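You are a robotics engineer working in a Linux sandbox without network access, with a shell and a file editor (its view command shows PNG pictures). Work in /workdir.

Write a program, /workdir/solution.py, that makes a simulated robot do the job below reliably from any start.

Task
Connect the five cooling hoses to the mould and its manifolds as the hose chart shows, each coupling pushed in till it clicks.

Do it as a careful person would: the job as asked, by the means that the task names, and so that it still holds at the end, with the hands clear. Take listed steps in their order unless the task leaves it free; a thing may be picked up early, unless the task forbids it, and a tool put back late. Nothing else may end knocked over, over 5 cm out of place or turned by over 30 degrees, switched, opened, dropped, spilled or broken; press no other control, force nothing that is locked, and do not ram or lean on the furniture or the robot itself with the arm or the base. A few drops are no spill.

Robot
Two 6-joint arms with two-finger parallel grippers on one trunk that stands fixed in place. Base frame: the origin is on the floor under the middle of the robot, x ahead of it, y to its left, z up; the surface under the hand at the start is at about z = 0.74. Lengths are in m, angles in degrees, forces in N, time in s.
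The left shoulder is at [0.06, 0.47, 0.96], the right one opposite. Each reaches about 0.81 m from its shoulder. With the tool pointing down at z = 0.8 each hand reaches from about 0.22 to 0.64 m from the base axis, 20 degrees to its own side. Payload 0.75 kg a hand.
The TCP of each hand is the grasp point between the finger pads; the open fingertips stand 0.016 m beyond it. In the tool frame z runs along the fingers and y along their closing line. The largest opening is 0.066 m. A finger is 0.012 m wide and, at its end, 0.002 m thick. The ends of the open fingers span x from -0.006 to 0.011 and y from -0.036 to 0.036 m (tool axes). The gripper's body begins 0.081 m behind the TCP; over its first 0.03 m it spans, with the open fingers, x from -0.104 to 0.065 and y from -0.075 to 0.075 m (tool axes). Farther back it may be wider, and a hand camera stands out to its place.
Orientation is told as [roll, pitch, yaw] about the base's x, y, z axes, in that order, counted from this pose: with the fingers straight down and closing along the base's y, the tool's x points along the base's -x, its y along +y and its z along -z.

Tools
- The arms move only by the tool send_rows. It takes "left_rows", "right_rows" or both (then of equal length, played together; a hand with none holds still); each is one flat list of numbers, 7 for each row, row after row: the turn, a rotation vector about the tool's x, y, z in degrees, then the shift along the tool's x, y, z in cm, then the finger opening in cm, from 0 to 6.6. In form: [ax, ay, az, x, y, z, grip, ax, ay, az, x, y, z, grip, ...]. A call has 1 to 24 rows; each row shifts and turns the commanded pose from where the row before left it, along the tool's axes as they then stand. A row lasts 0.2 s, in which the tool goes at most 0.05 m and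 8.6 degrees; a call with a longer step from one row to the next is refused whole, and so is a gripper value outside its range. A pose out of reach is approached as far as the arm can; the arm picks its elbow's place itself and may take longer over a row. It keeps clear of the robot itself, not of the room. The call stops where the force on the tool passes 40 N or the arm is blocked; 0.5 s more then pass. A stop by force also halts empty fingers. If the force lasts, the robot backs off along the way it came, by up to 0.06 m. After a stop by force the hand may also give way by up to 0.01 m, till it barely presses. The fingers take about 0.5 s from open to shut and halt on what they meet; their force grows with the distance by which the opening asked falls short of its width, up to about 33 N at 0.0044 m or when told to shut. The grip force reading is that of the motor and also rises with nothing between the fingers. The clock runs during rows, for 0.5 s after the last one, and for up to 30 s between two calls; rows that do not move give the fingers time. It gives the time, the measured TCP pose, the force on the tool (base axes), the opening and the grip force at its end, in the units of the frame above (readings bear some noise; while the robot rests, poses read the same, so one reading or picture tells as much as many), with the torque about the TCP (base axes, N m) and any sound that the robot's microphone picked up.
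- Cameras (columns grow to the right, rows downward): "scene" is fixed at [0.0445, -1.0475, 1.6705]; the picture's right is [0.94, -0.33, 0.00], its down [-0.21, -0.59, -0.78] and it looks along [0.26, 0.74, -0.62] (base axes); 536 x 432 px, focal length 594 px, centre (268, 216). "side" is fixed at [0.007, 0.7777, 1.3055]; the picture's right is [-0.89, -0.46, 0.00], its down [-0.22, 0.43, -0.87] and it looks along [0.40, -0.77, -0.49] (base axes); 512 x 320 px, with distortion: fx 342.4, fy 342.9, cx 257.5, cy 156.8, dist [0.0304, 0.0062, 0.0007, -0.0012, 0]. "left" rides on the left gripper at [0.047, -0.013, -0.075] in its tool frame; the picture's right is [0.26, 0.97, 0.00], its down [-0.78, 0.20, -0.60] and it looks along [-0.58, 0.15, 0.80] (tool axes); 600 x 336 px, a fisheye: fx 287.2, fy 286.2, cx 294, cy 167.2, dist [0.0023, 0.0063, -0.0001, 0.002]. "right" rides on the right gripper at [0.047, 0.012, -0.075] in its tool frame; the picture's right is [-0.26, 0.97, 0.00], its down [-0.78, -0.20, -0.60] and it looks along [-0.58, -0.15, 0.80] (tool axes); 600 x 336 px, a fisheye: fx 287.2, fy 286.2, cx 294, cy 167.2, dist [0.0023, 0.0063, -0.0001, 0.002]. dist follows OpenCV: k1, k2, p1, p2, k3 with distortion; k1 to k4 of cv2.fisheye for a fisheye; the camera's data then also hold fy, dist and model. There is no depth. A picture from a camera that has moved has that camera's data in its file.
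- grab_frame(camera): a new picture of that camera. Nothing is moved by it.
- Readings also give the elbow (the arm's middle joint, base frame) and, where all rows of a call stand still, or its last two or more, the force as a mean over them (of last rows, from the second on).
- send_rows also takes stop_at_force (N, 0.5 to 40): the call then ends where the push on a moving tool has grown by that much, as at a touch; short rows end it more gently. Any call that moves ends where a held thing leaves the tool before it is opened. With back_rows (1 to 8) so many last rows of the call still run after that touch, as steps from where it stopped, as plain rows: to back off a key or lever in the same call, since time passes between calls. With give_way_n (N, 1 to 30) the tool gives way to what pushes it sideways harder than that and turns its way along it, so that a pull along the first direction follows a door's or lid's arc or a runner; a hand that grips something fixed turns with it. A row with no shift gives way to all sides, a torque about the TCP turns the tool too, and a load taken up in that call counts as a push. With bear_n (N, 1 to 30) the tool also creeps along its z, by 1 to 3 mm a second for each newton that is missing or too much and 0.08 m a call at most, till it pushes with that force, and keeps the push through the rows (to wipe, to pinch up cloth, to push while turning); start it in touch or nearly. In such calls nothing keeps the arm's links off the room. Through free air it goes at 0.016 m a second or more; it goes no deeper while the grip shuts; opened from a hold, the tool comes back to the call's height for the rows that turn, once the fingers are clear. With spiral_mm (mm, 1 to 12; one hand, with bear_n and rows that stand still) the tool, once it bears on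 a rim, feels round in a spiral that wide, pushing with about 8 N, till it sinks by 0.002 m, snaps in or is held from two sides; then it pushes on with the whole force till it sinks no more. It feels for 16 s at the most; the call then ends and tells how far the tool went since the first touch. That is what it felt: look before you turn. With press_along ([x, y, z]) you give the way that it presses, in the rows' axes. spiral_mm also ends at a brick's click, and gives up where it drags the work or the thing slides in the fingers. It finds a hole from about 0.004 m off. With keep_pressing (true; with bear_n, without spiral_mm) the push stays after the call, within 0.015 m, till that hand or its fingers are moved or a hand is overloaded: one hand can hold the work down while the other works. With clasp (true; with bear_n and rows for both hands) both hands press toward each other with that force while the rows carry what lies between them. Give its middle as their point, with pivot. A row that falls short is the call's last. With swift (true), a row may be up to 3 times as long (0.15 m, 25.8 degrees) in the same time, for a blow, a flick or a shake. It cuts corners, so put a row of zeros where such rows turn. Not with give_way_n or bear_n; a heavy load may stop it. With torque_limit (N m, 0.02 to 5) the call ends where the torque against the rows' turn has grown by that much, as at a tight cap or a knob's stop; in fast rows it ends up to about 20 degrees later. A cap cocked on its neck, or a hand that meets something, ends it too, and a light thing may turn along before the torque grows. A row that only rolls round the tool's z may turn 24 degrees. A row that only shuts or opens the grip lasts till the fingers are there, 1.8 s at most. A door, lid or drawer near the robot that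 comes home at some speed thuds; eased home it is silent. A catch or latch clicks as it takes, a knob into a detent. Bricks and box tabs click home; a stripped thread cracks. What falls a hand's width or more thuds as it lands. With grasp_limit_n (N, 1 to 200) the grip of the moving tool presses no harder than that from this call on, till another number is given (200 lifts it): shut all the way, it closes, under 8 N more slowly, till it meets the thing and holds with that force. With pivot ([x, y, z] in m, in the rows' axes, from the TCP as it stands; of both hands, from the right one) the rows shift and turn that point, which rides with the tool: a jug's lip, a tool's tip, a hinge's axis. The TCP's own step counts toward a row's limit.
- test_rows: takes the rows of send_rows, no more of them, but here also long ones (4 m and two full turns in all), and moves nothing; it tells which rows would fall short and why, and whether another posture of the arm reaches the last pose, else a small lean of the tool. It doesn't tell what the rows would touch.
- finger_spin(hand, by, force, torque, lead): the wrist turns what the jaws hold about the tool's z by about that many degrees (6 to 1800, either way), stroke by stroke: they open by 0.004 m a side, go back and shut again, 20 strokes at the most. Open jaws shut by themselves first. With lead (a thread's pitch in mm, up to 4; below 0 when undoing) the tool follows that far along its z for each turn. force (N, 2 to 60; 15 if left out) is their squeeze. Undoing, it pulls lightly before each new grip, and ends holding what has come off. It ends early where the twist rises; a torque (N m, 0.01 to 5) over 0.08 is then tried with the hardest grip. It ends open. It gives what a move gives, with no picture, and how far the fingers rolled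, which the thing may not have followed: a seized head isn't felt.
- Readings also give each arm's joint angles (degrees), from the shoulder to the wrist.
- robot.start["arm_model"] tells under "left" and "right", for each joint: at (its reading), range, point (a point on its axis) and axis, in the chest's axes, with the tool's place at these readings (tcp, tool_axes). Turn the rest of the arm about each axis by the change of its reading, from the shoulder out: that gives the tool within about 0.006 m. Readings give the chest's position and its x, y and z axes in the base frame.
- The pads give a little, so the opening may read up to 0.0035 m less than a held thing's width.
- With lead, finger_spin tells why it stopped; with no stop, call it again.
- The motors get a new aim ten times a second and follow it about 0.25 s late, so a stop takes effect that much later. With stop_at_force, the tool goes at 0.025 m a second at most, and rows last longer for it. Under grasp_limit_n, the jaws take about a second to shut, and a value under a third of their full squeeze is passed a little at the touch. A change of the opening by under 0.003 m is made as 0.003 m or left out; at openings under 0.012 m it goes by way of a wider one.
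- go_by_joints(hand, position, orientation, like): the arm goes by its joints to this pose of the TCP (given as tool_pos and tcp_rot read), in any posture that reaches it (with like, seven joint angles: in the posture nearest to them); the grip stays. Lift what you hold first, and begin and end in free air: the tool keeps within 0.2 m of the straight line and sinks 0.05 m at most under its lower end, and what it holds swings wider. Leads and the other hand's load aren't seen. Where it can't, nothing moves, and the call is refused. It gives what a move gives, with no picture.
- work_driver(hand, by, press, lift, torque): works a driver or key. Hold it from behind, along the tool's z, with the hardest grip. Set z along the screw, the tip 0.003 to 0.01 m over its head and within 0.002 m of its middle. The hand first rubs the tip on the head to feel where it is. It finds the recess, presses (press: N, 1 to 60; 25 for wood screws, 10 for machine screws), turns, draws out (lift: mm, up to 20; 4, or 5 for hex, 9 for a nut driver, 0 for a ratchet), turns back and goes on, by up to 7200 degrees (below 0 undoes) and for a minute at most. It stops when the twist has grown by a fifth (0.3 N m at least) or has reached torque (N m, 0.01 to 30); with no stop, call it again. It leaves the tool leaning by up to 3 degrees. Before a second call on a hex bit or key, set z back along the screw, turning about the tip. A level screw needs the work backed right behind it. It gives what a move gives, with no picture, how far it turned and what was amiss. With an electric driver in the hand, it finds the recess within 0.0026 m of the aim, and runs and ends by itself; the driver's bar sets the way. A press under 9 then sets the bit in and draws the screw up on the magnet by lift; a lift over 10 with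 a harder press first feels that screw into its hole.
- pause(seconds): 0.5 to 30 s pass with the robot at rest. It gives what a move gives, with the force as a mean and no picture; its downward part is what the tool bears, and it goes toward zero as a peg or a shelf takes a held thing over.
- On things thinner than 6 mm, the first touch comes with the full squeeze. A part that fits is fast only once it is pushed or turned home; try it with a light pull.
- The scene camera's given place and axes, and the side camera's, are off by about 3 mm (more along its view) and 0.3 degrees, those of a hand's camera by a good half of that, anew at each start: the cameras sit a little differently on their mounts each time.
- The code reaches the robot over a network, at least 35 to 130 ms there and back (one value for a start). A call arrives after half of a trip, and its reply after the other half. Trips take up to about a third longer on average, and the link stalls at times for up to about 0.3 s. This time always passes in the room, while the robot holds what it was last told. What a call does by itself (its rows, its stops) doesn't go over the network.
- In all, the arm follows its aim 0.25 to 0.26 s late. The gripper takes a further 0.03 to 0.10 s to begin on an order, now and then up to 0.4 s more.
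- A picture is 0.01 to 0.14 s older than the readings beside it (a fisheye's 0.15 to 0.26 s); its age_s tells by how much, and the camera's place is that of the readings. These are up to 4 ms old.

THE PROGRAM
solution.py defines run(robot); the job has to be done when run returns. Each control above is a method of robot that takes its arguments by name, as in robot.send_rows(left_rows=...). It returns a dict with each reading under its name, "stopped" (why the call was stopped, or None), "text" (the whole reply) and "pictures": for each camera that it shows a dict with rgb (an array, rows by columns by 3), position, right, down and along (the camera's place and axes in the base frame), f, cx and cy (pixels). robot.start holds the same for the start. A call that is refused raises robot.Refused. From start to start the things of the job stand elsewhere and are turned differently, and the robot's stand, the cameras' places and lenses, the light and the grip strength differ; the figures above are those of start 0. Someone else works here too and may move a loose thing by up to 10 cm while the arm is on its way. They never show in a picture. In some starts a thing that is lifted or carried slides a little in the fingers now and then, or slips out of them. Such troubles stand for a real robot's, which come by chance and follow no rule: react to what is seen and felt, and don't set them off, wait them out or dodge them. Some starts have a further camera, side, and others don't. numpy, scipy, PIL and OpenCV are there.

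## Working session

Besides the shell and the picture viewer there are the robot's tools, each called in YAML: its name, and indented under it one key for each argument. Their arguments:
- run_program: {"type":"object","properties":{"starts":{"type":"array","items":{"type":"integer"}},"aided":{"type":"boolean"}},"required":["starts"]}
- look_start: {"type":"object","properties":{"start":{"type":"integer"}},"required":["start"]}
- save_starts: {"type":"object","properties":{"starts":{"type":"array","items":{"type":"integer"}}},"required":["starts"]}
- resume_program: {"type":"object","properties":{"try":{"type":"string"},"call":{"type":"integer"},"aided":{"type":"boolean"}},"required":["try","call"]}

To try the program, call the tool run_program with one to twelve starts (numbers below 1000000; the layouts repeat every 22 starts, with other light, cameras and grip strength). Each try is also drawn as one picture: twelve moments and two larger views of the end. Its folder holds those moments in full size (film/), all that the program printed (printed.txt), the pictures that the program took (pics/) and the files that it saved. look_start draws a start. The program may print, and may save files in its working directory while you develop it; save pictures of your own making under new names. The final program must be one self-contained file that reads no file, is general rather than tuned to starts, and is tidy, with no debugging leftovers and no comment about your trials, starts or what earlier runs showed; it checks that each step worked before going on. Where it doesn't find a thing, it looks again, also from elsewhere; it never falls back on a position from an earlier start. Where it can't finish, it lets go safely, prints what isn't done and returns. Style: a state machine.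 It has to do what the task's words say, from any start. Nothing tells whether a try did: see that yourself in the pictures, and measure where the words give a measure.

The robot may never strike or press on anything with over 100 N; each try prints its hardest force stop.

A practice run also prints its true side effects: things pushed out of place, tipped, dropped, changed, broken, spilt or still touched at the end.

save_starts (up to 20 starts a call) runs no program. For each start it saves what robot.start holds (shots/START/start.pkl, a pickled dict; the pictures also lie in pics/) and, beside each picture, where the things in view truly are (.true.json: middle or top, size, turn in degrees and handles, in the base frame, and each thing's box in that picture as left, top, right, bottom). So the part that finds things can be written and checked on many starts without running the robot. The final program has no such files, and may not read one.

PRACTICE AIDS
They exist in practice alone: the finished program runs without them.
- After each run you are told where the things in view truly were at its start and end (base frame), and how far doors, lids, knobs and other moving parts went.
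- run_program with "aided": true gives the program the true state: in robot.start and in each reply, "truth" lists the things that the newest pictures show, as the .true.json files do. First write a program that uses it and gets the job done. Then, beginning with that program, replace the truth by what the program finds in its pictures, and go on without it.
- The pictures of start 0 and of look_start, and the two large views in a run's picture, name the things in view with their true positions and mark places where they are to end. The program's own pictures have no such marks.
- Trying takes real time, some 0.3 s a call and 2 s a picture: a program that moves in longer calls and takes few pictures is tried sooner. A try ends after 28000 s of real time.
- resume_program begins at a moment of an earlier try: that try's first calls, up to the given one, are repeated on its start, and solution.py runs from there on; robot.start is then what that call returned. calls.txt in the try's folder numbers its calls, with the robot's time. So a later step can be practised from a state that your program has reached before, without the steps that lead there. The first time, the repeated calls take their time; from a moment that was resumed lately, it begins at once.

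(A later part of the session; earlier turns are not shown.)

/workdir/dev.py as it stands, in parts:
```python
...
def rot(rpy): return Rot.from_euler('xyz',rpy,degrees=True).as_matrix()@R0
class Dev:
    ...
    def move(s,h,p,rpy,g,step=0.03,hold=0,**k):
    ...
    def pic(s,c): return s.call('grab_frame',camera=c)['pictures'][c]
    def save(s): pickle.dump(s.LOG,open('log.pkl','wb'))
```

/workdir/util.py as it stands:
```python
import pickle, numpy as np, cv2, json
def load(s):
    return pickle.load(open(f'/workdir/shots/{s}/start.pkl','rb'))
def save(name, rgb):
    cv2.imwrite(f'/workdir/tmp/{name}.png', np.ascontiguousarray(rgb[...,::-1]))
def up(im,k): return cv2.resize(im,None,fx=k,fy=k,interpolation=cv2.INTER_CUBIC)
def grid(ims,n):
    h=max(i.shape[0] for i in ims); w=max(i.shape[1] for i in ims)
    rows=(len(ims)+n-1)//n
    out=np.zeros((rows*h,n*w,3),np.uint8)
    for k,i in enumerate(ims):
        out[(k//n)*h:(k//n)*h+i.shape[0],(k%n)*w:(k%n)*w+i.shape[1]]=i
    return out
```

```bash
cd /workdir; cat > kin.py <<'E'
import numpy as np
from scipy.spatial.transform import Rotation as Rot
from dev import rot
IDX=[0,1,3,4,5,6]
def rv(w): return Rot.from_rotvec(w).as_matrix()
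class Arm:
    def __init__(s,start,h):
        m=start['arm_model'][h]; s.at=np.radians(np.array(m['at'])[IDX]); c=np.array(start['chest position']); c=np.array([0,0,0.96])
        s.pt=np.array(m['point'])[IDX]+c; a=np.array(m['axis'])[IDX]; s.ax=a/np.linalg.norm(a,axis=1)[:,None]
        s.tcp=np.array(m['tcp'])+c; u,_,v=np.linalg.svd(np.array(m['tool_axes']).T); s.R=u@v
    def fk(s,q,jac=False):
        R=np.eye(3); t=np.zeros(3); A=[];P=[]
        for i in range(6):
            A.append(R@s.ax[i]); P.append(R@s.pt[i]+t)
            Ri=rv(s.ax[i]*(q[i]-s.at[i])); t=t+R@(s.pt[i]-Ri@s.pt[i]); R=R@Ri
        p=R@s.tcp+t; R=R@s.R
        if jac:
            A=np.array(A);P=np.array(P)
            return p,R,np.concatenate([np.cross(A,p-P),A],1).T,A,P
        return p,R
    def ik(s,p,R,q):
        q=np.array(q,float)
        for i in range(30):
            p1,R1,J,_,_=s.fk(q,True); e=np.r_[p-p1,Rot.from_matrix(R@R1.T).as_rotvec()]
            q+=np.linalg.solve(J,e)
            if np.abs(e).max()<1e-7: break
        return q
E
python3 -c "
from util import *
from kin import *
np.set_printoptions(precision=2,suppress=True,linewidth=200)
L=pickle.load(open('runs/005_start0/log.pkl','rb'))
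st=L[0][2]
h='left'
A=Arm(st,h); prev=None;qp=None
for n,k,r,cmd in L[1:]:
    if n!='send_rows' or h+'_rows' not in k: continue
    q=np.radians(np.array(r[h+'_joint angles'])[IDX]); p,R=A.fk(q)
    qm=A.ik(np.array(r[h+'_tool_pos']),rot(r[h+'_tcp_rot']),q)
    qc=A.ik(*cmd[h],q)
    if prev is not None: print(np.array(r[h+'_tool_pos']),'fkerr',(p-r[h+'_tool_pos'])*1e3,'dq',np.degrees(qm-qp),'lag',np.degrees(qm-qc))
    prev=qc;qp=qm
"
```

```text
[0.33 0.2  0.95] fkerr [-0.24  0.3  -0.36] dq [ 92.46  35.67 -27.53  -0.79  -9.68  92.47] lag [-0.46 -0.29  0.43  0.23 -0.49 -0.64]
[0.32 0.48 0.86] fkerr [ 0.18  0.2  -0.02] dq [-52.5  -17.31  42.27  14.06 -35.34 -94.03] lag [-0.22 -0.28 -0.24  2.24  0.36 -1.74]
[ 0.36 -0.03  0.88] fkerr [-0.65 -0.12 -0.33] dq [ 74.72  56.92 -89.06 -39.46  37.87 129.23] lag [ 0.1   0.27 -0.8  -0.22  0.34 -0.19]
[ 0.35 -0.05  0.92] fkerr [ 0.   -0.22  0.2 ] dq [ -2.16  14.72 -39.44  14.46  28.11 -21.74] lag [   1.85  371.67 -738.94  -11.04  359.48    9.51]
[0.25 0.5  0.86] fkerr [-0.32 -0.28 -0.09] dq [ -89.52  -90.93  146.4    38.98  -68.6  -118.66] lag [-13.92 -11.18  28.47  20.79 -26.22 -23.69]
[0.34 0.24 0.87] fkerr [-0.06  0.02  0.32] dq [ 70.89  36.6  -39.87 -46.99   8.32 120.7 ] lag [  4.11  -5.68  19.42 -14.81 -22.65  25.08]
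[ 0.36 -0.04  0.86] fkerr [ 0.17  0.15 -0.17] dq [ 18.35  44.1  -75.33   3.41  33.86   2.96] lag [  0.82  -9.02  24.92 -12.62 -22.09  13.94]
[0.24 0.32 0.87] fkerr [ 0.08 -0.26  0.13] dq [ -4.97 -74.86 115.8  -52.68 -47.3   24.36] lag [ -156.78   692.38   -77.3   7496.06  3667.67 -5491.88]
[0.36 0.17 0.88] fkerr [-0.21  0.18 -0.17] dq [ -3.67  32.72 -41.25  20.87   5.6    1.48] lag [  5.94  -1.84  16.21 -34.07 -13.46  43.7 ]
[0.38 0.21 0.85] fkerr [0.16 0.14 0.24] dq [-2.82  8.   -4.15 -1.96  8.11 15.62] lag [  3.97  -1.24  14.53 -25.27 -10.83  37.19]
[0.27 0.34 0.92] fkerr [-0.04  0.05  0.25] dq [ -7.72 -43.53  31.03  22.99  -1.44 -56.67] lag [ 13.72  -9.57  24.37 -21.7  -21.36  38.98]
[0.34 0.28 0.93] fkerr [ 0.07 -0.1   0.21] dq [  2.67  13.04  -9.59 -20.09  -8.27  31.33] lag [ 10.04  -7.38  22.79 -37.04 -15.52  49.54]
[0.4  0.11 0.87] fkerr [-0.41 -0.06  0.21] dq [ 12.06  39.33 -37.82  -6.05  15.44  28.81] lag [  2.91  -0.77  13.04 -25.1   -6.85  34.08]
[0.42 0.02 0.79] fkerr [-0.48 -0.02  0.21] dq [ -5.71  23.51 -36.37  43.48   8.12 -47.56] lag [ -0.53  -5.73  16.56 -12.21 -20.41  13.51]
[0.4  0.14 0.76] fkerr [-0.32  0.17 -0.45] dq [ -4.08 -14.32  37.08 -20.99 -21.53  23.51] lag [  1.02   1.55   9.62 -22.28 -16.43  28.99]
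[0.44 0.08 0.8 ] fkerr [-0.25 -0.11 -0.15] dq [  6.68   8.42 -22.67  -9.78  21.97  19.25] lag [ -0.03  -1.68  11.36 -16.37 -10.38  24.06]
[ 0.49 -0.05  0.82] fkerr [ 0.05  0.2  -0.26] dq [  2.75  24.75 -50.2    3.91   8.98 -32.23] lag [ -1.18  -4.16  13.58 -16.63 -12.61  17.39]
[ 0.42 -0.02  0.79] fkerr [-0.42 -0.03  0.03] dq [  0.26 -10.69  21.04  12.85   0.15  18.45] lag [ -0.58  -5.6   20.51 -14.2  -18.79  16.39]
[0.46 0.13 0.78] fkerr [-0.16 -0.12  0.36] dq [-10.76 -18.36  42.5  -17.88 -28.71 -11.77] lag [ -0.04  -0.53  11.36 -24.62 -12.56  31.31]
[0.39 0.23 0.79] fkerr [ 0.09  0.31 -0.1 ] dq [  3.82 -14.    33.97 -43.15   1.41  68.22] lag [  3.84   7.17   7.83 -37.2    3.14  51.34]
[ 0.45 -0.06  0.8 ] fkerr [0.07 0.07 0.6 ] dq [   5.35   45.31 -104.2    69.54   34.12  -83.33] lag [   -1.41 -1825.76  3655.16   -12.58 -1837.91    10.65]
[ 0.45 -0.01  0.8 ] fkerr [ 0.14  0.36 -0.32] dq [  2.13 -19.65  46.54 -34.81 -28.72  23.52] lag [ -0.4    1.08   9.35 -26.28  -7.17  28.86]
[0.41 0.24 0.76] fkerr [-0.02  0.27  0.18] dq [-17.56 -21.99  47.5    3.34 -14.93   8.53] lag [  1.6    2.08  10.71 -30.41 -15.13  40.23]
[0.42 0.17 0.77] fkerr [-0.1   0.03  0.12] dq [  0.52   4.25 -15.33  31.32   9.27 -32.12] lag [ -0.08  -2.56  12.95 -13.68 -20.99  19.78]
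[0.46 0.16 0.79] fkerr [ 0.18 -0.49 -0.05] dq [-3.21  1.94 -6.35  5.38 -1.49  4.22] lag [ -0.62  -5.25  16.01 -12.24 -22.12  16.11]
[0.45 0.09 0.78] fkerr [ 0.05 -0.33  0.48] dq [  5.2   10.34 -20.76   3.72  16.92  -3.97] lag [ -1.14  -7.51  18.46  -9.37 -22.36  11.84]
[0.45 0.17 0.77] fkerr [-0.35 -0.08  0.24] dq [  0.1  -10.73  31.07 -43.27 -27.5   20.78] lag [  0.41   0.98  10.71 -35.47 -13.86  42.17]
[0.45 0.16 0.79] fkerr [0.11 0.18 0.16] dq [  5.46  -0.13   1.04 -20.79   9.83  27.18] lag [  0.96   2.71   8.45 -34.35  -2.96  43.  ]
[0.42 0.03 0.81] fkerr [0.08 0.09 0.07] dq [ 13.6   14.09 -33.11  18.95  23.92   3.53] lag [ -0.23   1.65   6.92 -17.94  -4.29  23.79]
[0.4  0.27 0.78] fkerr [-0.07  0.16 -0.24] dq [-25.89 -26.64  58.6  -46.49 -42.05  12.35] lag [  2.84   4.45  11.59 -82.66  -9.08  92.97]
[0.41 0.28 0.77] fkerr [-0.15  0.1  -0.12] dq [ -5.83   1.13  -8.64  72.07   1.79 -48.61] lag [  0.64  -1.27  14.39 -22.87 -24.13  30.75]
[0.42 0.13 0.78] fkerr [-0.03 -0.35  0.62] dq [ 21.28  13.58 -22.56 -28.24  16.88  29.  ] lag [  0.57   1.79   7.94 -29.23  -7.84  37.03]
[0.42 0.12 0.78] fkerr [-0.63 -0.03  0.05] dq [ 0.46  0.47 -0.87  0.39  0.56 -0.21] lag [  0.25   1.85   7.76 -28.84  -7.79  36.16]
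[0.42 0.12 0.78] fkerr [-0.58  0.09 -0.49] dq [ 0.03  0.04 -0.01 -0.18  0.08  0.26] lag [  0.4    2.26   7.   -28.87  -7.32  36.32]
[0.42 0.12 0.78] fkerr [-0.27 -0.31  0.1 ] dq [-0.03  0.01  0.08 -0.14 -0.18 -0.03] lag [  0.61   1.85   7.25 -28.94  -7.2   36.4 ]
[0.42 0.12 0.78] fkerr [-0.42 -0.07 -0.3 ] dq [ 0.02  0.2  -0.89  0.96  0.52 -0.91] lag [  0.29   1.63   7.87 -28.39  -7.79  35.77]
[0.43 0.12 0.78] fkerr [0.08 0.27 0.01] dq [-0.75  0.01 -0.27  1.11  0.04 -2.37] lag [  0.69   1.78   8.68 -27.98  -8.51  35.31]
[0.44 0.13 0.78] fkerr [-0.56  0.14  0.05] dq [-0.87  0.04 -0.05 -1.17 -0.74  0.77] lag [  0.49   1.23   7.8  -28.68  -7.73  35.99]
[0.42 0.12 0.78] fkerr [ 0.04 -0.29  0.2 ] dq [ 1.69 -1.08 -0.03  3.17  2.52 -2.34] lag [  0.89   1.96   9.57 -26.69  -8.95  34.25]
[0.42 0.12 0.8 ] fkerr [-0.06 -0.12  0.35] dq [ 0.04 -1.41 -0.11  1.07  0.94 -1.27] lag [  0.92   1.38  10.26 -26.18  -9.54  33.81]
[0.43 0.12 0.81] fkerr [ 0.2   0.31 -0.23] dq [-1.32 -0.05 -2.3   2.42  1.06 -4.4 ] lag [  1.12  -0.21  12.17 -24.87 -10.5   32.3 ]
[0.42 0.14 0.81] fkerr [ 0.3  -0.03  0.21] dq [ 0.69 -3.29  6.41 -3.32 -1.79  4.92] lag [  1.53   1.26  10.47 -27.09  -9.26  35.31]
[0.43 0.11 0.82] fkerr [-0.24 -0.21  0.02] dq [ 0.59  1.57 -5.42  2.56  1.9  -2.72] lag [  1.03  -0.78  11.05 -25.09  -9.92  32.6 ]
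[0.43 0.11 0.82] fkerr [-0.25  0.55 -0.89] dq [ 0.06  0.05 -0.29  0.21  0.26 -0.14] lag [  0.91  -0.64  10.8  -24.89  -9.84  32.32]
[0.4  0.13 0.81] fkerr [-0.56 -0.19 -0.25] dq [ 1.54 -2.11  6.66 -2.97 -1.28  5.08] lag [  1.81   2.39   9.57 -26.86  -8.75  35.37]
[0.41 0.13 0.81] fkerr [-0.15  0.46 -0.6 ] dq [-1.24 -0.07  0.04  0.01 -0.7  -0.8 ] lag [  1.79   1.28  10.67 -27.08  -9.09  35.88]
[0.42 0.13 0.81] fkerr [ 0.02  0.61 -0.49] dq [-0.16  0.05 -1.86  0.54  0.1  -1.35] lag [  1.68  -0.1   11.01 -26.81  -9.71  34.97]
[0.42 0.13 0.81] fkerr [0.3  0.01 0.06] dq [-0.01  0.01  0.02  0.44  0.38 -0.41] lag [  1.64   0.47  11.02 -26.54  -9.85  34.79]
[0.41 0.12 0.81] fkerr [ 0.29  0.29 -0.21] dq [ 1.51 -0.03  0.01 -0.02  0.74  0.92] lag [  1.62   0.83  10.58 -26.27  -9.55  34.08]
[0.41 0.12 0.81] fkerr [ 0.22  0.6  -0.4 ] dq [ 0.01 -0.   -0.03  0.07  0.18  0.03] lag [  1.55   0.9   10.68 -26.26  -9.58  34.11]
[0.41 0.12 0.81] fkerr [ 0.13  0.06 -0.31] dq [-0.23 -0.02  0.07 -0.07 -0.09  0.14] lag [  1.84   1.08  10.21 -26.31  -9.18  34.63]
[0.4  0.13 0.81] fkerr [-0.48  0.45 -0.51] dq [ 0.26 -0.64  1.52 -0.1   0.06  0.57] lag [  1.79   2.07  10.05 -26.34  -9.18  34.84]
[0.4  0.13 0.81] fkerr [0.05 0.25 0.39] dq [ 0.14 -0.03 -0.02  0.05  0.05 -0.03] lag [  1.79   1.52  10.91 -26.38  -9.5   34.84]
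[0.4  0.13 0.81] fkerr [ 0.01 -0.04  0.08] dq [-0.21 -0.05  0.12 -0.31 -0.34  0.1 ] lag [  2.07   1.6   10.37 -26.61  -9.19  35.2 ]
[0.4  0.13 0.81] fkerr [-0.1   0.09  0.07] dq [-0.24 -0.    0.27 -0.28 -0.36  0.06] lag [  2.06   1.76  10.08 -26.8   -9.1   35.3 ]
[0.4  0.13 0.81] fkerr [-0.08  0.42 -0.16] dq [-0.19 -0.03  0.01  0.18 -0.06 -0.39] lag [  2.01   1.43  10.92 -26.81  -9.62  35.32]
[0.41 0.15 0.82] fkerr [-0.18 -0.3  -0.25] dq [-2.04 -1.64  2.05 -0.42 -1.22 -0.77] lag [  1.98   1.08  11.15 -27.43  -9.71  36.43]
[0.41 0.15 0.82] fkerr [ 0.11 -0.29  0.44] dq [-0.   -0.05  0.14 -0.26 -0.1   0.16] lag [  1.76   0.96  11.17 -27.58  -9.69  36.26]
[0.41 0.14 0.82] fkerr [-0.31  0.29  0.13] dq [ 0.01  0.04 -0.52  0.05  0.01 -0.34] lag [  1.86   0.1   11.64 -27.58  -9.75  36.05]
[0.41 0.14 0.82] fkerr [-0.2   0.18  0.11] dq [ 0.32  0.   -0.61  0.11  0.08 -0.03] lag [  1.57  -0.27  11.56 -27.4  -10.    35.44]
[0.41 0.14 0.82] fkerr [ 0.13 -0.18  0.52] dq [ 0.18 -0.02  0.02  0.02  0.1   0.13] lag [  1.57  -0.19  11.52 -27.37 -10.    35.41]
[0.42 0.13 0.82] fkerr [-0.04  0.45 -0.04] dq [ 0.04  0.6  -1.62  0.92  0.68 -0.74] lag [  1.41  -0.58  11.64 -26.66 -10.08  34.83]
[0.42 0.13 0.81] fkerr [-0.32  0.4  -0.48] dq [ 0.18  1.93 -0.04 -1.94 -0.97  2.63] lag [  1.18   0.52   9.78 -27.62  -8.72  35.69]
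[0.41 0.13 0.81] fkerr [-0.05 -0.1   0.66] dq [ 0.18  0.12  0.01 -0.4  -0.18  0.76] lag [  1.16   0.87   9.06 -27.79  -8.5   35.96]
[0.41 0.13 0.81] fkerr [ 0.18  0.47 -0.69] dq [ 0.27  0.04  0.38 -0.4  -0.12  0.74] lag [  1.27   1.09   8.91 -28.03  -8.35  36.34]
[0.4  0.12 0.81] fkerr [-0.04 -0.56  0.04] dq [ 2.42  0.06  0.17 -0.04  0.82  1.73] lag [  1.69   1.94   8.38 -27.77  -8.26  36.02]
[0.39 0.12 0.8 ] fkerr [-0.46 -0.32 -0.07] dq [-0.01  0.03  0.95 -0.33 -0.03  0.57] lag [  1.9    2.6    8.39 -28.02  -7.93  36.65]
[0.39 0.12 0.8 ] fkerr [-0.27  0.03 -0.52] dq [ 0.23 -0.06 -0.51  0.77  0.51 -0.59] lag [  1.75   2.05   9.27 -27.52  -8.37  36.14]
[0.38 0.12 0.8 ] fkerr [-0.15 -0.31  0.25] dq [ 1.51 -0.61  1.54 -0.11  0.51  1.31] lag [  2.33   3.75   8.58 -27.52  -8.24  36.52]
[0.39 0.12 0.81] fkerr [-0.42 -0.08 -0.26] dq [-1.14 -0.06 -2.03  1.77  0.74 -3.34] lag [  2.12   1.9   10.49 -26.63  -9.17  35.27]
[0.39 0.12 0.81] fkerr [-0.44  0.19 -0.51] dq [ 0.24  0.   -0.65  0.67  0.76 -0.46] lag [  1.91   1.9   10.5  -26.1   -9.17  34.67]
[0.25 0.31 0.93] fkerr [-0.4  -0.11 -0.08] dq [-10.54 -52.86  35.75  36.67  12.73 -41.08] lag [ 12.34 -10.95  24.72 -11.37 -24.22  27.54]
[0.18 0.47 0.91] fkerr [-0.35  0.16 -0.52] dq [-55.9  -37.16  22.75  16.02  11.02 -63.29] lag [ 38.69 -30.68  32.68   4.71 -15.84  46.49]
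```

```bash
cd /workdir; python3 -c "
from util import *
from kin import *
np.set_printoptions(precision=2,suppress=True,linewidth=200)
for s in (0,1,4):
  L=pickle.load(open(f'runs/005_start{s}/log.pkl','rb'))
  st=L[0][2]
  base=set(st)
  for i,(n,k,r,cmd) in enumerate(L[1:]):
    if n!='send_rows': continue
    ex=[l for l in r['text'].split('\n') if not l.startswith(('t:','left_','right_','chest','left joints','right joints'))]
    if ex: print(s,i,ex, [x for x in r if x not in base])
L=pickle.load(open('runs/005_start0/log.pkl','rb'))
for e in L[10:14]:
  if e[0]=='send_rows': print(e[2]['text'], e[3]['left'][0])
"
```

```text
0 9 ['left hand out of reach, approached as far as the arm can: row 4 (row 4: the arm is stretched; short by 0.013 m and 5.0 degrees)'] ['left hand out of reach, approached as far as the arm can', "left joints allow a turn about the tool's z of"]
0 120 ["left hand out of reach, approached as far as the arm can: row 7 (row 7: the arm would meet the robot's body; short by 0.016 m and 0.0 degrees)"] ['left hand out of reach, approached as far as the arm can', "left joints allow a turn about the tool's z of"]
0 158 ['right hand out of reach, approached as far as the arm can: row 7 (row 7: joint 2 at its end (1 is at the shoulder); short by 0.028 m and 3.0 degrees)'] ['right hand out of reach, approached as far as the arm can', "right joints allow a turn about the tool's z of"]
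1 13 ['left hand out of reach, approached as far as the arm can: row 14 (row 14: the arm is stretched; short by 0.02 m and 2.0 degrees)'] ['left hand out of reach, approached as far as the arm can', "left joints allow a turn about the tool's z of"]
1 43 ['left hand out of reach, approached as far as the arm can: row 4 (row 4: joint 2 at its end (1 is at the shoulder); short by 0.032 m and 5.0 degrees)'] ['left hand out of reach, approached as far as the arm can', "left joints allow a turn about the tool's z of"]
1 51 ['left hand out of reach, approached as far as the arm can: row 10 (row 10: joint 2 at its end (1 is at the shoulder); short by 0.011 m and 1.0 degrees)'] ['left hand out of reach, approached as far as the arm can', "left joints allow a turn about the tool's z of"]
1 126 ['right hand out of reach, approached as far as the arm can: row 4 (row 4: the arm is stretched; short by 0.017 m and 2.0 degrees)'] ['right hand out of reach, approached as far as the arm can', "right joints allow a turn about the tool's z of"]
1 146 ['right hand out of reach, approached as far as the arm can: row 11 (row 11: joint 2 at its end (1 is at the shoulder); short by 0.024 m and 1.0 degrees)'] ['right hand out of reach, approached as far as the arm can', "right joints allow a turn about the tool's z of"]
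4 19 ['left hand out of reach, approached as far as the arm can: row 18 (row 18: the arm is stretched; short by 0.006 m and 0.0 degrees)'] ['left hand out of reach, approached as far as the arm can', "left joints allow a turn about the tool's z of"]
4 35 ['left hand out of reach, approached as far as the arm can: row 9 (row 9: joint 2 at its end (1 is at the shoulder); short by 0.023 m and 1.0 degrees)'] ['left hand out of reach, approached as far as the arm can', "left joints allow a turn about the tool's z of"]
4 148 ['right hand out of reach, approached as far as the arm can: row 3 (row 3: joint 2 at its end (1 is at the shoulder); short by 0.011 m and 2.0 degrees)'] ['right hand out of reach, approached as far as the arm can', "right joints allow a turn about the tool's z of"]
4 152 ['right hand out of reach, approached as far as the arm can: row 5 (row 5: joint 2 at its end (1 is at the shoulder); short by 0.007 m and 1.0 degrees)'] ['right hand out of reach, approached as far as the arm can', "right joints allow a turn about the tool's z of"]
t: 21.3
left_tool_pos: [0.3461, -0.0475, 0.9176]
left_tcp_rot: [4.1, -9.8, -5.0]
left_ft_force: [-3.1, 7.0, 0.3]
left_torque: [-0.17, -0.23, -0.01]
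left_opening: 0.066
left_grasp_force: 0.0
left_joint angles: [64.6, 62.2, 0.0, 14.9, -10.7, 101.3, 57.7]
left_elbow: [0.186, 0.205, 1.0471]
left hand out of reach, approached as far as the arm can: row 4 (row 4: the arm is stretched; short by 0.013 m and 5.0 degrees)
right_tool_pos: [0.2003, -0.6169, 0.994]
right_tcp_rot: [1.2, -0.1, -0.1]
right_ft_force: [-0.8, 1.3, -0.2]
right_torque: [0.08, 0.09, -0.03]
right_opening: 0.066
right_grasp_force: 0.0
right_joint angles: [-47.2, -28.0, 0.0, 129.4, 0.9, 79.5, -47.4]
right_elbow: [-0.0, -0.4049, 1.2529]
left joints allow a turn about the tool's z of: [230.0, -110.0]
chest position: [0.0, -0.0, 0.9602]
chest axes: [[1.0, 0.0, 0.0], [0.0, 1.0, 0.0], [0.0, 0.0, 1.0]] [ 0.33 -0.07  0.95]
t: 26.6
left_tool_pos: [0.248, 0.5018, 0.862]
left_tcp_rot: [-0.7, -23.0, -13.6]
left_ft_force: [-0.3, -1.7, 0.7]
left_mean force: [0.25, -0.22, 0.9]
left_torque: [0.24, -0.2, 0.04]
left_opening: 0.066
left_grasp_force: 0.1
left_joint angles: [-24.9, -29.3, 0.0, 162.4, 28.3, 32.2, -60.9]
left_elbow: [-0.0258, 0.4299, 1.2509]
right_tool_pos: [0.2004, -0.6171, 0.9941]
right_tcp_rot: [1.2, -0.1, -0.1]
right_ft_force: [-1.1, 1.4, -0.5]
right_mean force: [-0.66, 1.32, -0.2]
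right_torque: [0.06, 0.04, -0.02]
right_opening: 0.066
right_grasp_force: 0.0
right_joint angles: [-47.2, -28.0, 0.0, 129.3, 0.9, 79.4, -47.4]
right_elbow: [-0.0, -0.4049, 1.2529]
left joints allow a turn about the tool's z of: [40.0, -80.0]
chest position: [0.0, -0.0, 0.9602]
chest axes: [[1.0, 0.0, 0.0], [0.0, 1.0, 0.0], [0.0, 0.0, 1.0]] [0.31 0.5  0.94]
```

```bash
cd /workdir; cat > solution.py <<'E'
import sys; sys.path.insert(0,'/workdir')
from dev import *
from kin import *
def run(robot):
    d=Dev(robot); rng=np.random.default_rng(int(robot.start['left_tool_pos'][0]*1e4))
    arms={h:Arm(robot.start,h) for h in ('left','right')}
    def ok(h,p,rpy):
        A=arms[h]; q=np.radians(np.array(d.r[h+'_joint angles'])[IDX]); p0,Ra=d.cmd[h]; Rb=rot(rpy); w=Rot.from_matrix(Ra.T@Rb).as_rotvec()
        for t in np.linspace(0,1,12):
            pp=p0+t*(np.array(p)-p0); q=A.ik(pp,Ra@rv(w*t),q); g=np.degrees(q)
            if np.linalg.norm(A.fk(q)[0]-pp)>1e-4 or not(-90<g[1]<64 and 28<g[2]<150 and 18<g[4]<120 and abs(g[3])<120): return False
        return True
    d.move('right',[0.33,-0.45,1.02],[0,0,0],6.6)
    d.move('left',[0.33,0.45,1.02],[0,0,0],6.6)
    d.pic('scene'); d.pic('side')
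    for h,sg in (('left',1),('right',-1)):
        d.move(h,[0.33,sg*0.2,0.95],[0,0,0],6.6)
        i=0
        while i<30:
            far=i<12
            p=[rng.uniform(0.28,0.40) if far else rng.uniform(0.38,0.455),sg*rng.uniform(-0.1,0.30),rng.uniform(0.85,1.0) if far else rng.uniform(0.795,0.84)]
            rpy=[rng.uniform(-5,5)-sg*rng.uniform(0,15),rng.uniform(-30,5),rng.uniform(-15,15)]
            if far and i%3==0:
                p[1]=sg*rng.uniform(0.3,0.5); rpy[2]=-sg*rng.uniform(20,45)
            if not ok(h,p,rpy): continue
            i+=1
            d.move(h,p,rpy,6.6,hold=2)
            d.pic(h)
        p=np.array([0.42,sg*0.12,0.80])
        for i in range(60):
            p=np.clip(p+rng.normal(size=3)*rng.choice([0.002,0.005,0.012]),[0.35,-0.3,0.795],[0.45,0.3,0.85])
            d.move(h,p,[0,-20,0],6.6,hold=1)
            if i%4==0: d.pic(h)
        d.move(h,[0.33,sg*0.3,1.0],[0,0,0],6.6)
        d.move(h,[0.33,sg*0.45,1.02],[0,0,0],6.6)
    d.save()
E
rm -rf runs/005*; df -h /workdir
```

```text
Filesystem      Size  Used Avail Use% Mounted on
/dev/vda        252G  1.6G   80G   2% /
```

run_program:
  starts: [0,1,4]

```text
start 0: the program ran to its end; ended at 297 s after 280 calls; force stops 0; side effects: none; picture: runs/006_start0/film.png
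truly, at the start (base frame, m): blue hose middle [0.402, 0.433, 0.745]; blue coupling middle [0.528, 0.422, 0.748], turned -123.0 degrees; blue coupling middle [0.463, 0.322, 0.748], turned -123.0 degrees; blue hose middle [0.323, 0.094, 0.745]; blue coupling middle [0.439, 0.144, 0.748], turned -95.0 degrees; blue coupling middle [0.428, 0.025, 0.748], turned -95.0 degrees; black hose middle [0.297, 0.005, 0.748]; black coupling middle [0.414, 0.054, 0.748], turned -93.0 degrees; black coupling middle [0.404, -0.058, 0.748], turned -93.0 degrees; red hose middle [0.319, -0.171, 0.745]; red coupling middle [0.437, -0.126, 0.748], turned -97.0 degrees; red coupling middle [0.421, -0.245, 0.748], turned -97.0 degrees; red hose middle [0.372, -0.422, 0.745]; red coupling middle [0.474, -0.347, 0.748], turned -82.0 degrees; red coupling middle [0.49, -0.466, 0.748], turned -82.0 degrees
truly, at the end (base frame, m): blue hose middle [0.402, 0.433, 0.745]; blue coupling middle [0.528, 0.422, 0.748], turned -123.0 degrees; blue coupling middle [0.463, 0.322, 0.748], turned -123.0 degrees; blue hose middle [0.323, 0.094, 0.745]; blue coupling middle [0.439, 0.144, 0.748], turned -95.0 degrees; blue coupling middle [0.428, 0.025, 0.748], turned -95.0 degrees; black hose middle [0.297, 0.005, 0.748]; black coupling middle [0.414, 0.054, 0.748], turned -93.0 degrees; black coupling middle [0.404, -0.058, 0.748], turned -93.0 degrees; red hose middle [0.319, -0.171, 0.745]; red coupling middle [0.437, -0.126, 0.748], turned -97.0 degrees; red coupling middle [0.421, -0.245, 0.748], turned -97.0 degrees; red hose middle [0.372, -0.422, 0.745]; red coupling middle [0.474, -0.347, 0.748], turned -82.0 degrees; red coupling middle [0.49, -0.466, 0.748], turned -82.0 degrees

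start 1: the program ran to its end; ended at 285 s after 280 calls; force stops 0; side effects: none; picture: runs/006_start1/film.png
truly, at the start (base frame, m): blue hose middle [0.266, 0.319, 0.747]; blue coupling middle [0.384, 0.333, 0.748], turned -115.0 degrees; blue coupling middle [0.359, 0.234, 0.749], turned -105.0 degrees; blue hose middle [0.369, 0.228, 0.745]; blue coupling middle [0.481, 0.288, 0.748], turned -88.0 degrees; blue coupling middle [0.481, 0.168, 0.748], turned -92.0 degrees; black hose middle [0.344, 0.053, 0.746]; black coupling middle [0.471, 0.113, 0.748], turned -115.0 degrees; black coupling middle [0.421, 0.003, 0.748], turned -114.0 degrees; red hose middle [0.257, -0.054, 0.748]; red coupling middle [0.347, 0.037, 0.749], turned -70.0 degrees; red coupling middle [0.377, -0.072, 0.748], turned -70.0 degrees; red hose middle [0.402, -0.301, 0.745]; red coupling middle [0.528, -0.317, 0.748], turned -125.0 degrees; red coupling middle [0.458, -0.414, 0.748], turned -125.0 degrees
truly, at the end (base frame, m): blue hose middle [0.266, 0.319, 0.747]; blue coupling middle [0.384, 0.333, 0.748], turned -115.0 degrees; blue coupling middle [0.359, 0.234, 0.749], turned -105.0 degrees; blue hose middle [0.369, 0.228, 0.745]; blue coupling middle [0.481, 0.288, 0.748], turned -88.0 degrees; blue coupling middle [0.481, 0.168, 0.748], turned -92.0 degrees; black hose middle [0.344, 0.053, 0.746]; black coupling middle [0.471, 0.113, 0.748], turned -115.0 degrees; black coupling middle [0.421, 0.003, 0.748], turned -114.0 degrees; red hose middle [0.257, -0.054, 0.748]; red coupling middle [0.347, 0.037, 0.749], turned -70.0 degrees; red coupling middle [0.377, -0.072, 0.748], turned -70.0 degrees; red hose middle [0.402, -0.301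, 0.745]; red coupling middle [0.528, -0.317, 0.748], turned -125.0 degrees; red coupling middle [0.458, -0.414, 0.748], turned -125.0 degrees

start 4: the program ran to its end; ended at 278 s after 280 calls; force stops 0; side effects: none; picture: runs/006_start4/film.png
truly, at the start (base frame, m): blue hose middle [0.352, 0.381, 0.745]; blue coupling middle [0.444, 0.467, 0.748], turned -75.0 degrees; blue coupling middle [0.474, 0.351, 0.748], turned -75.0 degrees; blue hose middle [0.319, 0.094, 0.745]; blue coupling middle [0.413, 0.179, 0.748], turned -77.0 degrees; blue coupling middle [0.441, 0.062, 0.748], turned -77.0 degrees; black hose middle [0.329, -0.067, 0.748]; black coupling middle [0.43, 0.006, 0.748], turned -81.0 degrees; black coupling middle [0.448, -0.109, 0.748], turned -82.0 degrees; red hose middle [0.29, -0.078, 0.745]; red coupling middle [0.404, -0.05, 0.748], turned -108.0 degrees; red coupling middle [0.391, -0.162, 0.748], turned -105.0 degrees; red hose middle [0.33, -0.296, 0.745]; red coupling middle [0.455, -0.281, 0.748], turned -112.0 degrees; red coupling middle [0.411, -0.393, 0.748], turned -112.0 degrees
truly, at the end (base frame, m): blue hose middle [0.352, 0.381, 0.745]; blue coupling middle [0.444, 0.467, 0.748], turned -75.0 degrees; blue coupling middle [0.474, 0.351, 0.748], turned -75.0 degrees; blue hose middle [0.319, 0.094, 0.745]; blue coupling middle [0.413, 0.179, 0.748], turned -77.0 degrees; blue coupling middle [0.441, 0.062, 0.748], turned -77.0 degrees; black hose middle [0.329, -0.067, 0.748]; black coupling middle [0.43, 0.006, 0.748], turned -81.0 degrees; black coupling middle [0.448, -0.109, 0.748], turned -82.0 degrees; red hose middle [0.29, -0.078, 0.745]; red coupling middle [0.404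, -0.05, 0.748], turned -108.0 degrees; red coupling middle [0.391, -0.162, 0.748], turned -105.0 degrees; red hose middle [0.33, -0.296, 0.745]; red coupling middle [0.455, -0.281, 0.748], turned -112.0 degrees; red coupling middle [0.411, -0.393, 0.748], turned -112.0 degrees
```

```bash
cd /workdir; cat >> util.py <<'E'
def scatter(series,title='',w=400,h=300,line=False):
    im=np.full((h,w,3),255,np.uint8)
    X=np.concatenate([np.asarray(s[0],float) for s in series]);Y=np.concatenate([np.asarray(s[1],float) for s in series])
    x0,x1=np.nanmin(X),np.nanmax(X)+1e-9;y0,y1=np.nanmin(Y),np.nanmax(Y)+1e-9
    f=lambda x,y:(int(40+(x-x0)/(x1-x0)*(w-50)),int(h-25-(y-y0)/(y1-y0)*(h-45)))
    if x0<0<x1: cv2.line(im,f(0,y0),f(0,y1),(200,200,200))
    if y0<0<y1: cv2.line(im,f(x0,0),f(x1,0),(200,200,200))
    C=[(220,0,0),(0,150,0),(0,0,255),(200,150,0),(200,0,200),(0,170,170),(0,0,0)]
    for i,s in enumerate(series):
        pv=None
        for x,y in zip(s[0],s[1]):
            if not np.isfinite(x+y): continue
            cv2.circle(im,f(x,y),2,C[i%7],-1)
            if line and pv: cv2.line(im,pv,f(x,y),C[i%7])
            pv=f(x,y)
    for t,p in ((title,(45,12)),('%.3g'%y1,(0,25)),('%.3g'%y0,(0,h-25)),('%.3g'%x0,(35,h-8)),('%.3g'%x1,(w-45,h-8))): cv2.putText(im,t,p,0,0.4,(0,0,0))
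    return im
E
cat > an1.py <<'E'
from util import *
from kin import *
np.set_printoptions(precision=2,suppress=True,linewidth=200)
D={}
for s in (0,1,4):
  L=pickle.load(open(f'runs/006_start{s}/log.pkl','rb'))
  st=L[0][2]
  for h in ('left','right'):
    A=Arm(st,h); qp=None; rows=[]
    for n,k,r,cmd in L[1:]:
        if n!='send_rows' or h+'_rows' not in k: continue
        if 'reach' in r['text']: print('reach',s,h)
        q=np.radians(np.array(r[h+'_joint angles'])[IDX]); p,R,J,_,_=A.fk(q,True)
        qm=A.ik(np.array(r[h+'_tool_pos']),rot(r[h+'_tcp_rot']),q)
        qc=A.ik(*cmd[h],q)
        tau=J.T@np.r_[r[h+'_ft_force'],r[h+'_torque']]
        if qp is not None: rows.append(np.r_[np.degrees(qm-qp),np.degrees(qm-qc),tau,np.degrees(qm)])
        qp=qm
    D[s,h]=np.array(rows)
ims=[]
for j in range(6):
    ims.append(scatter([(np.clip(d[:,j],-3,3),d[:,6+j]) for d in D.values()],f'j{j} lag vs dq'))
    ims.append(scatter([(d[:,6+j],d[:,12+j]) for d in D.values()],f'j{j} tau vs lag'))
    ims.append(scatter([(np.clip(d[:,j],-3,3),d[:,12+j]) for d in D.values()],f'j{j} tau vs dq'))
    ims.append(scatter([(d[:,18+j],d[:,6+j]) for d in D.values()],f'j{j} lag vs q'))
save('c',grid(ims,4))
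E
python3 an1.py
```

```text
(no output)
```

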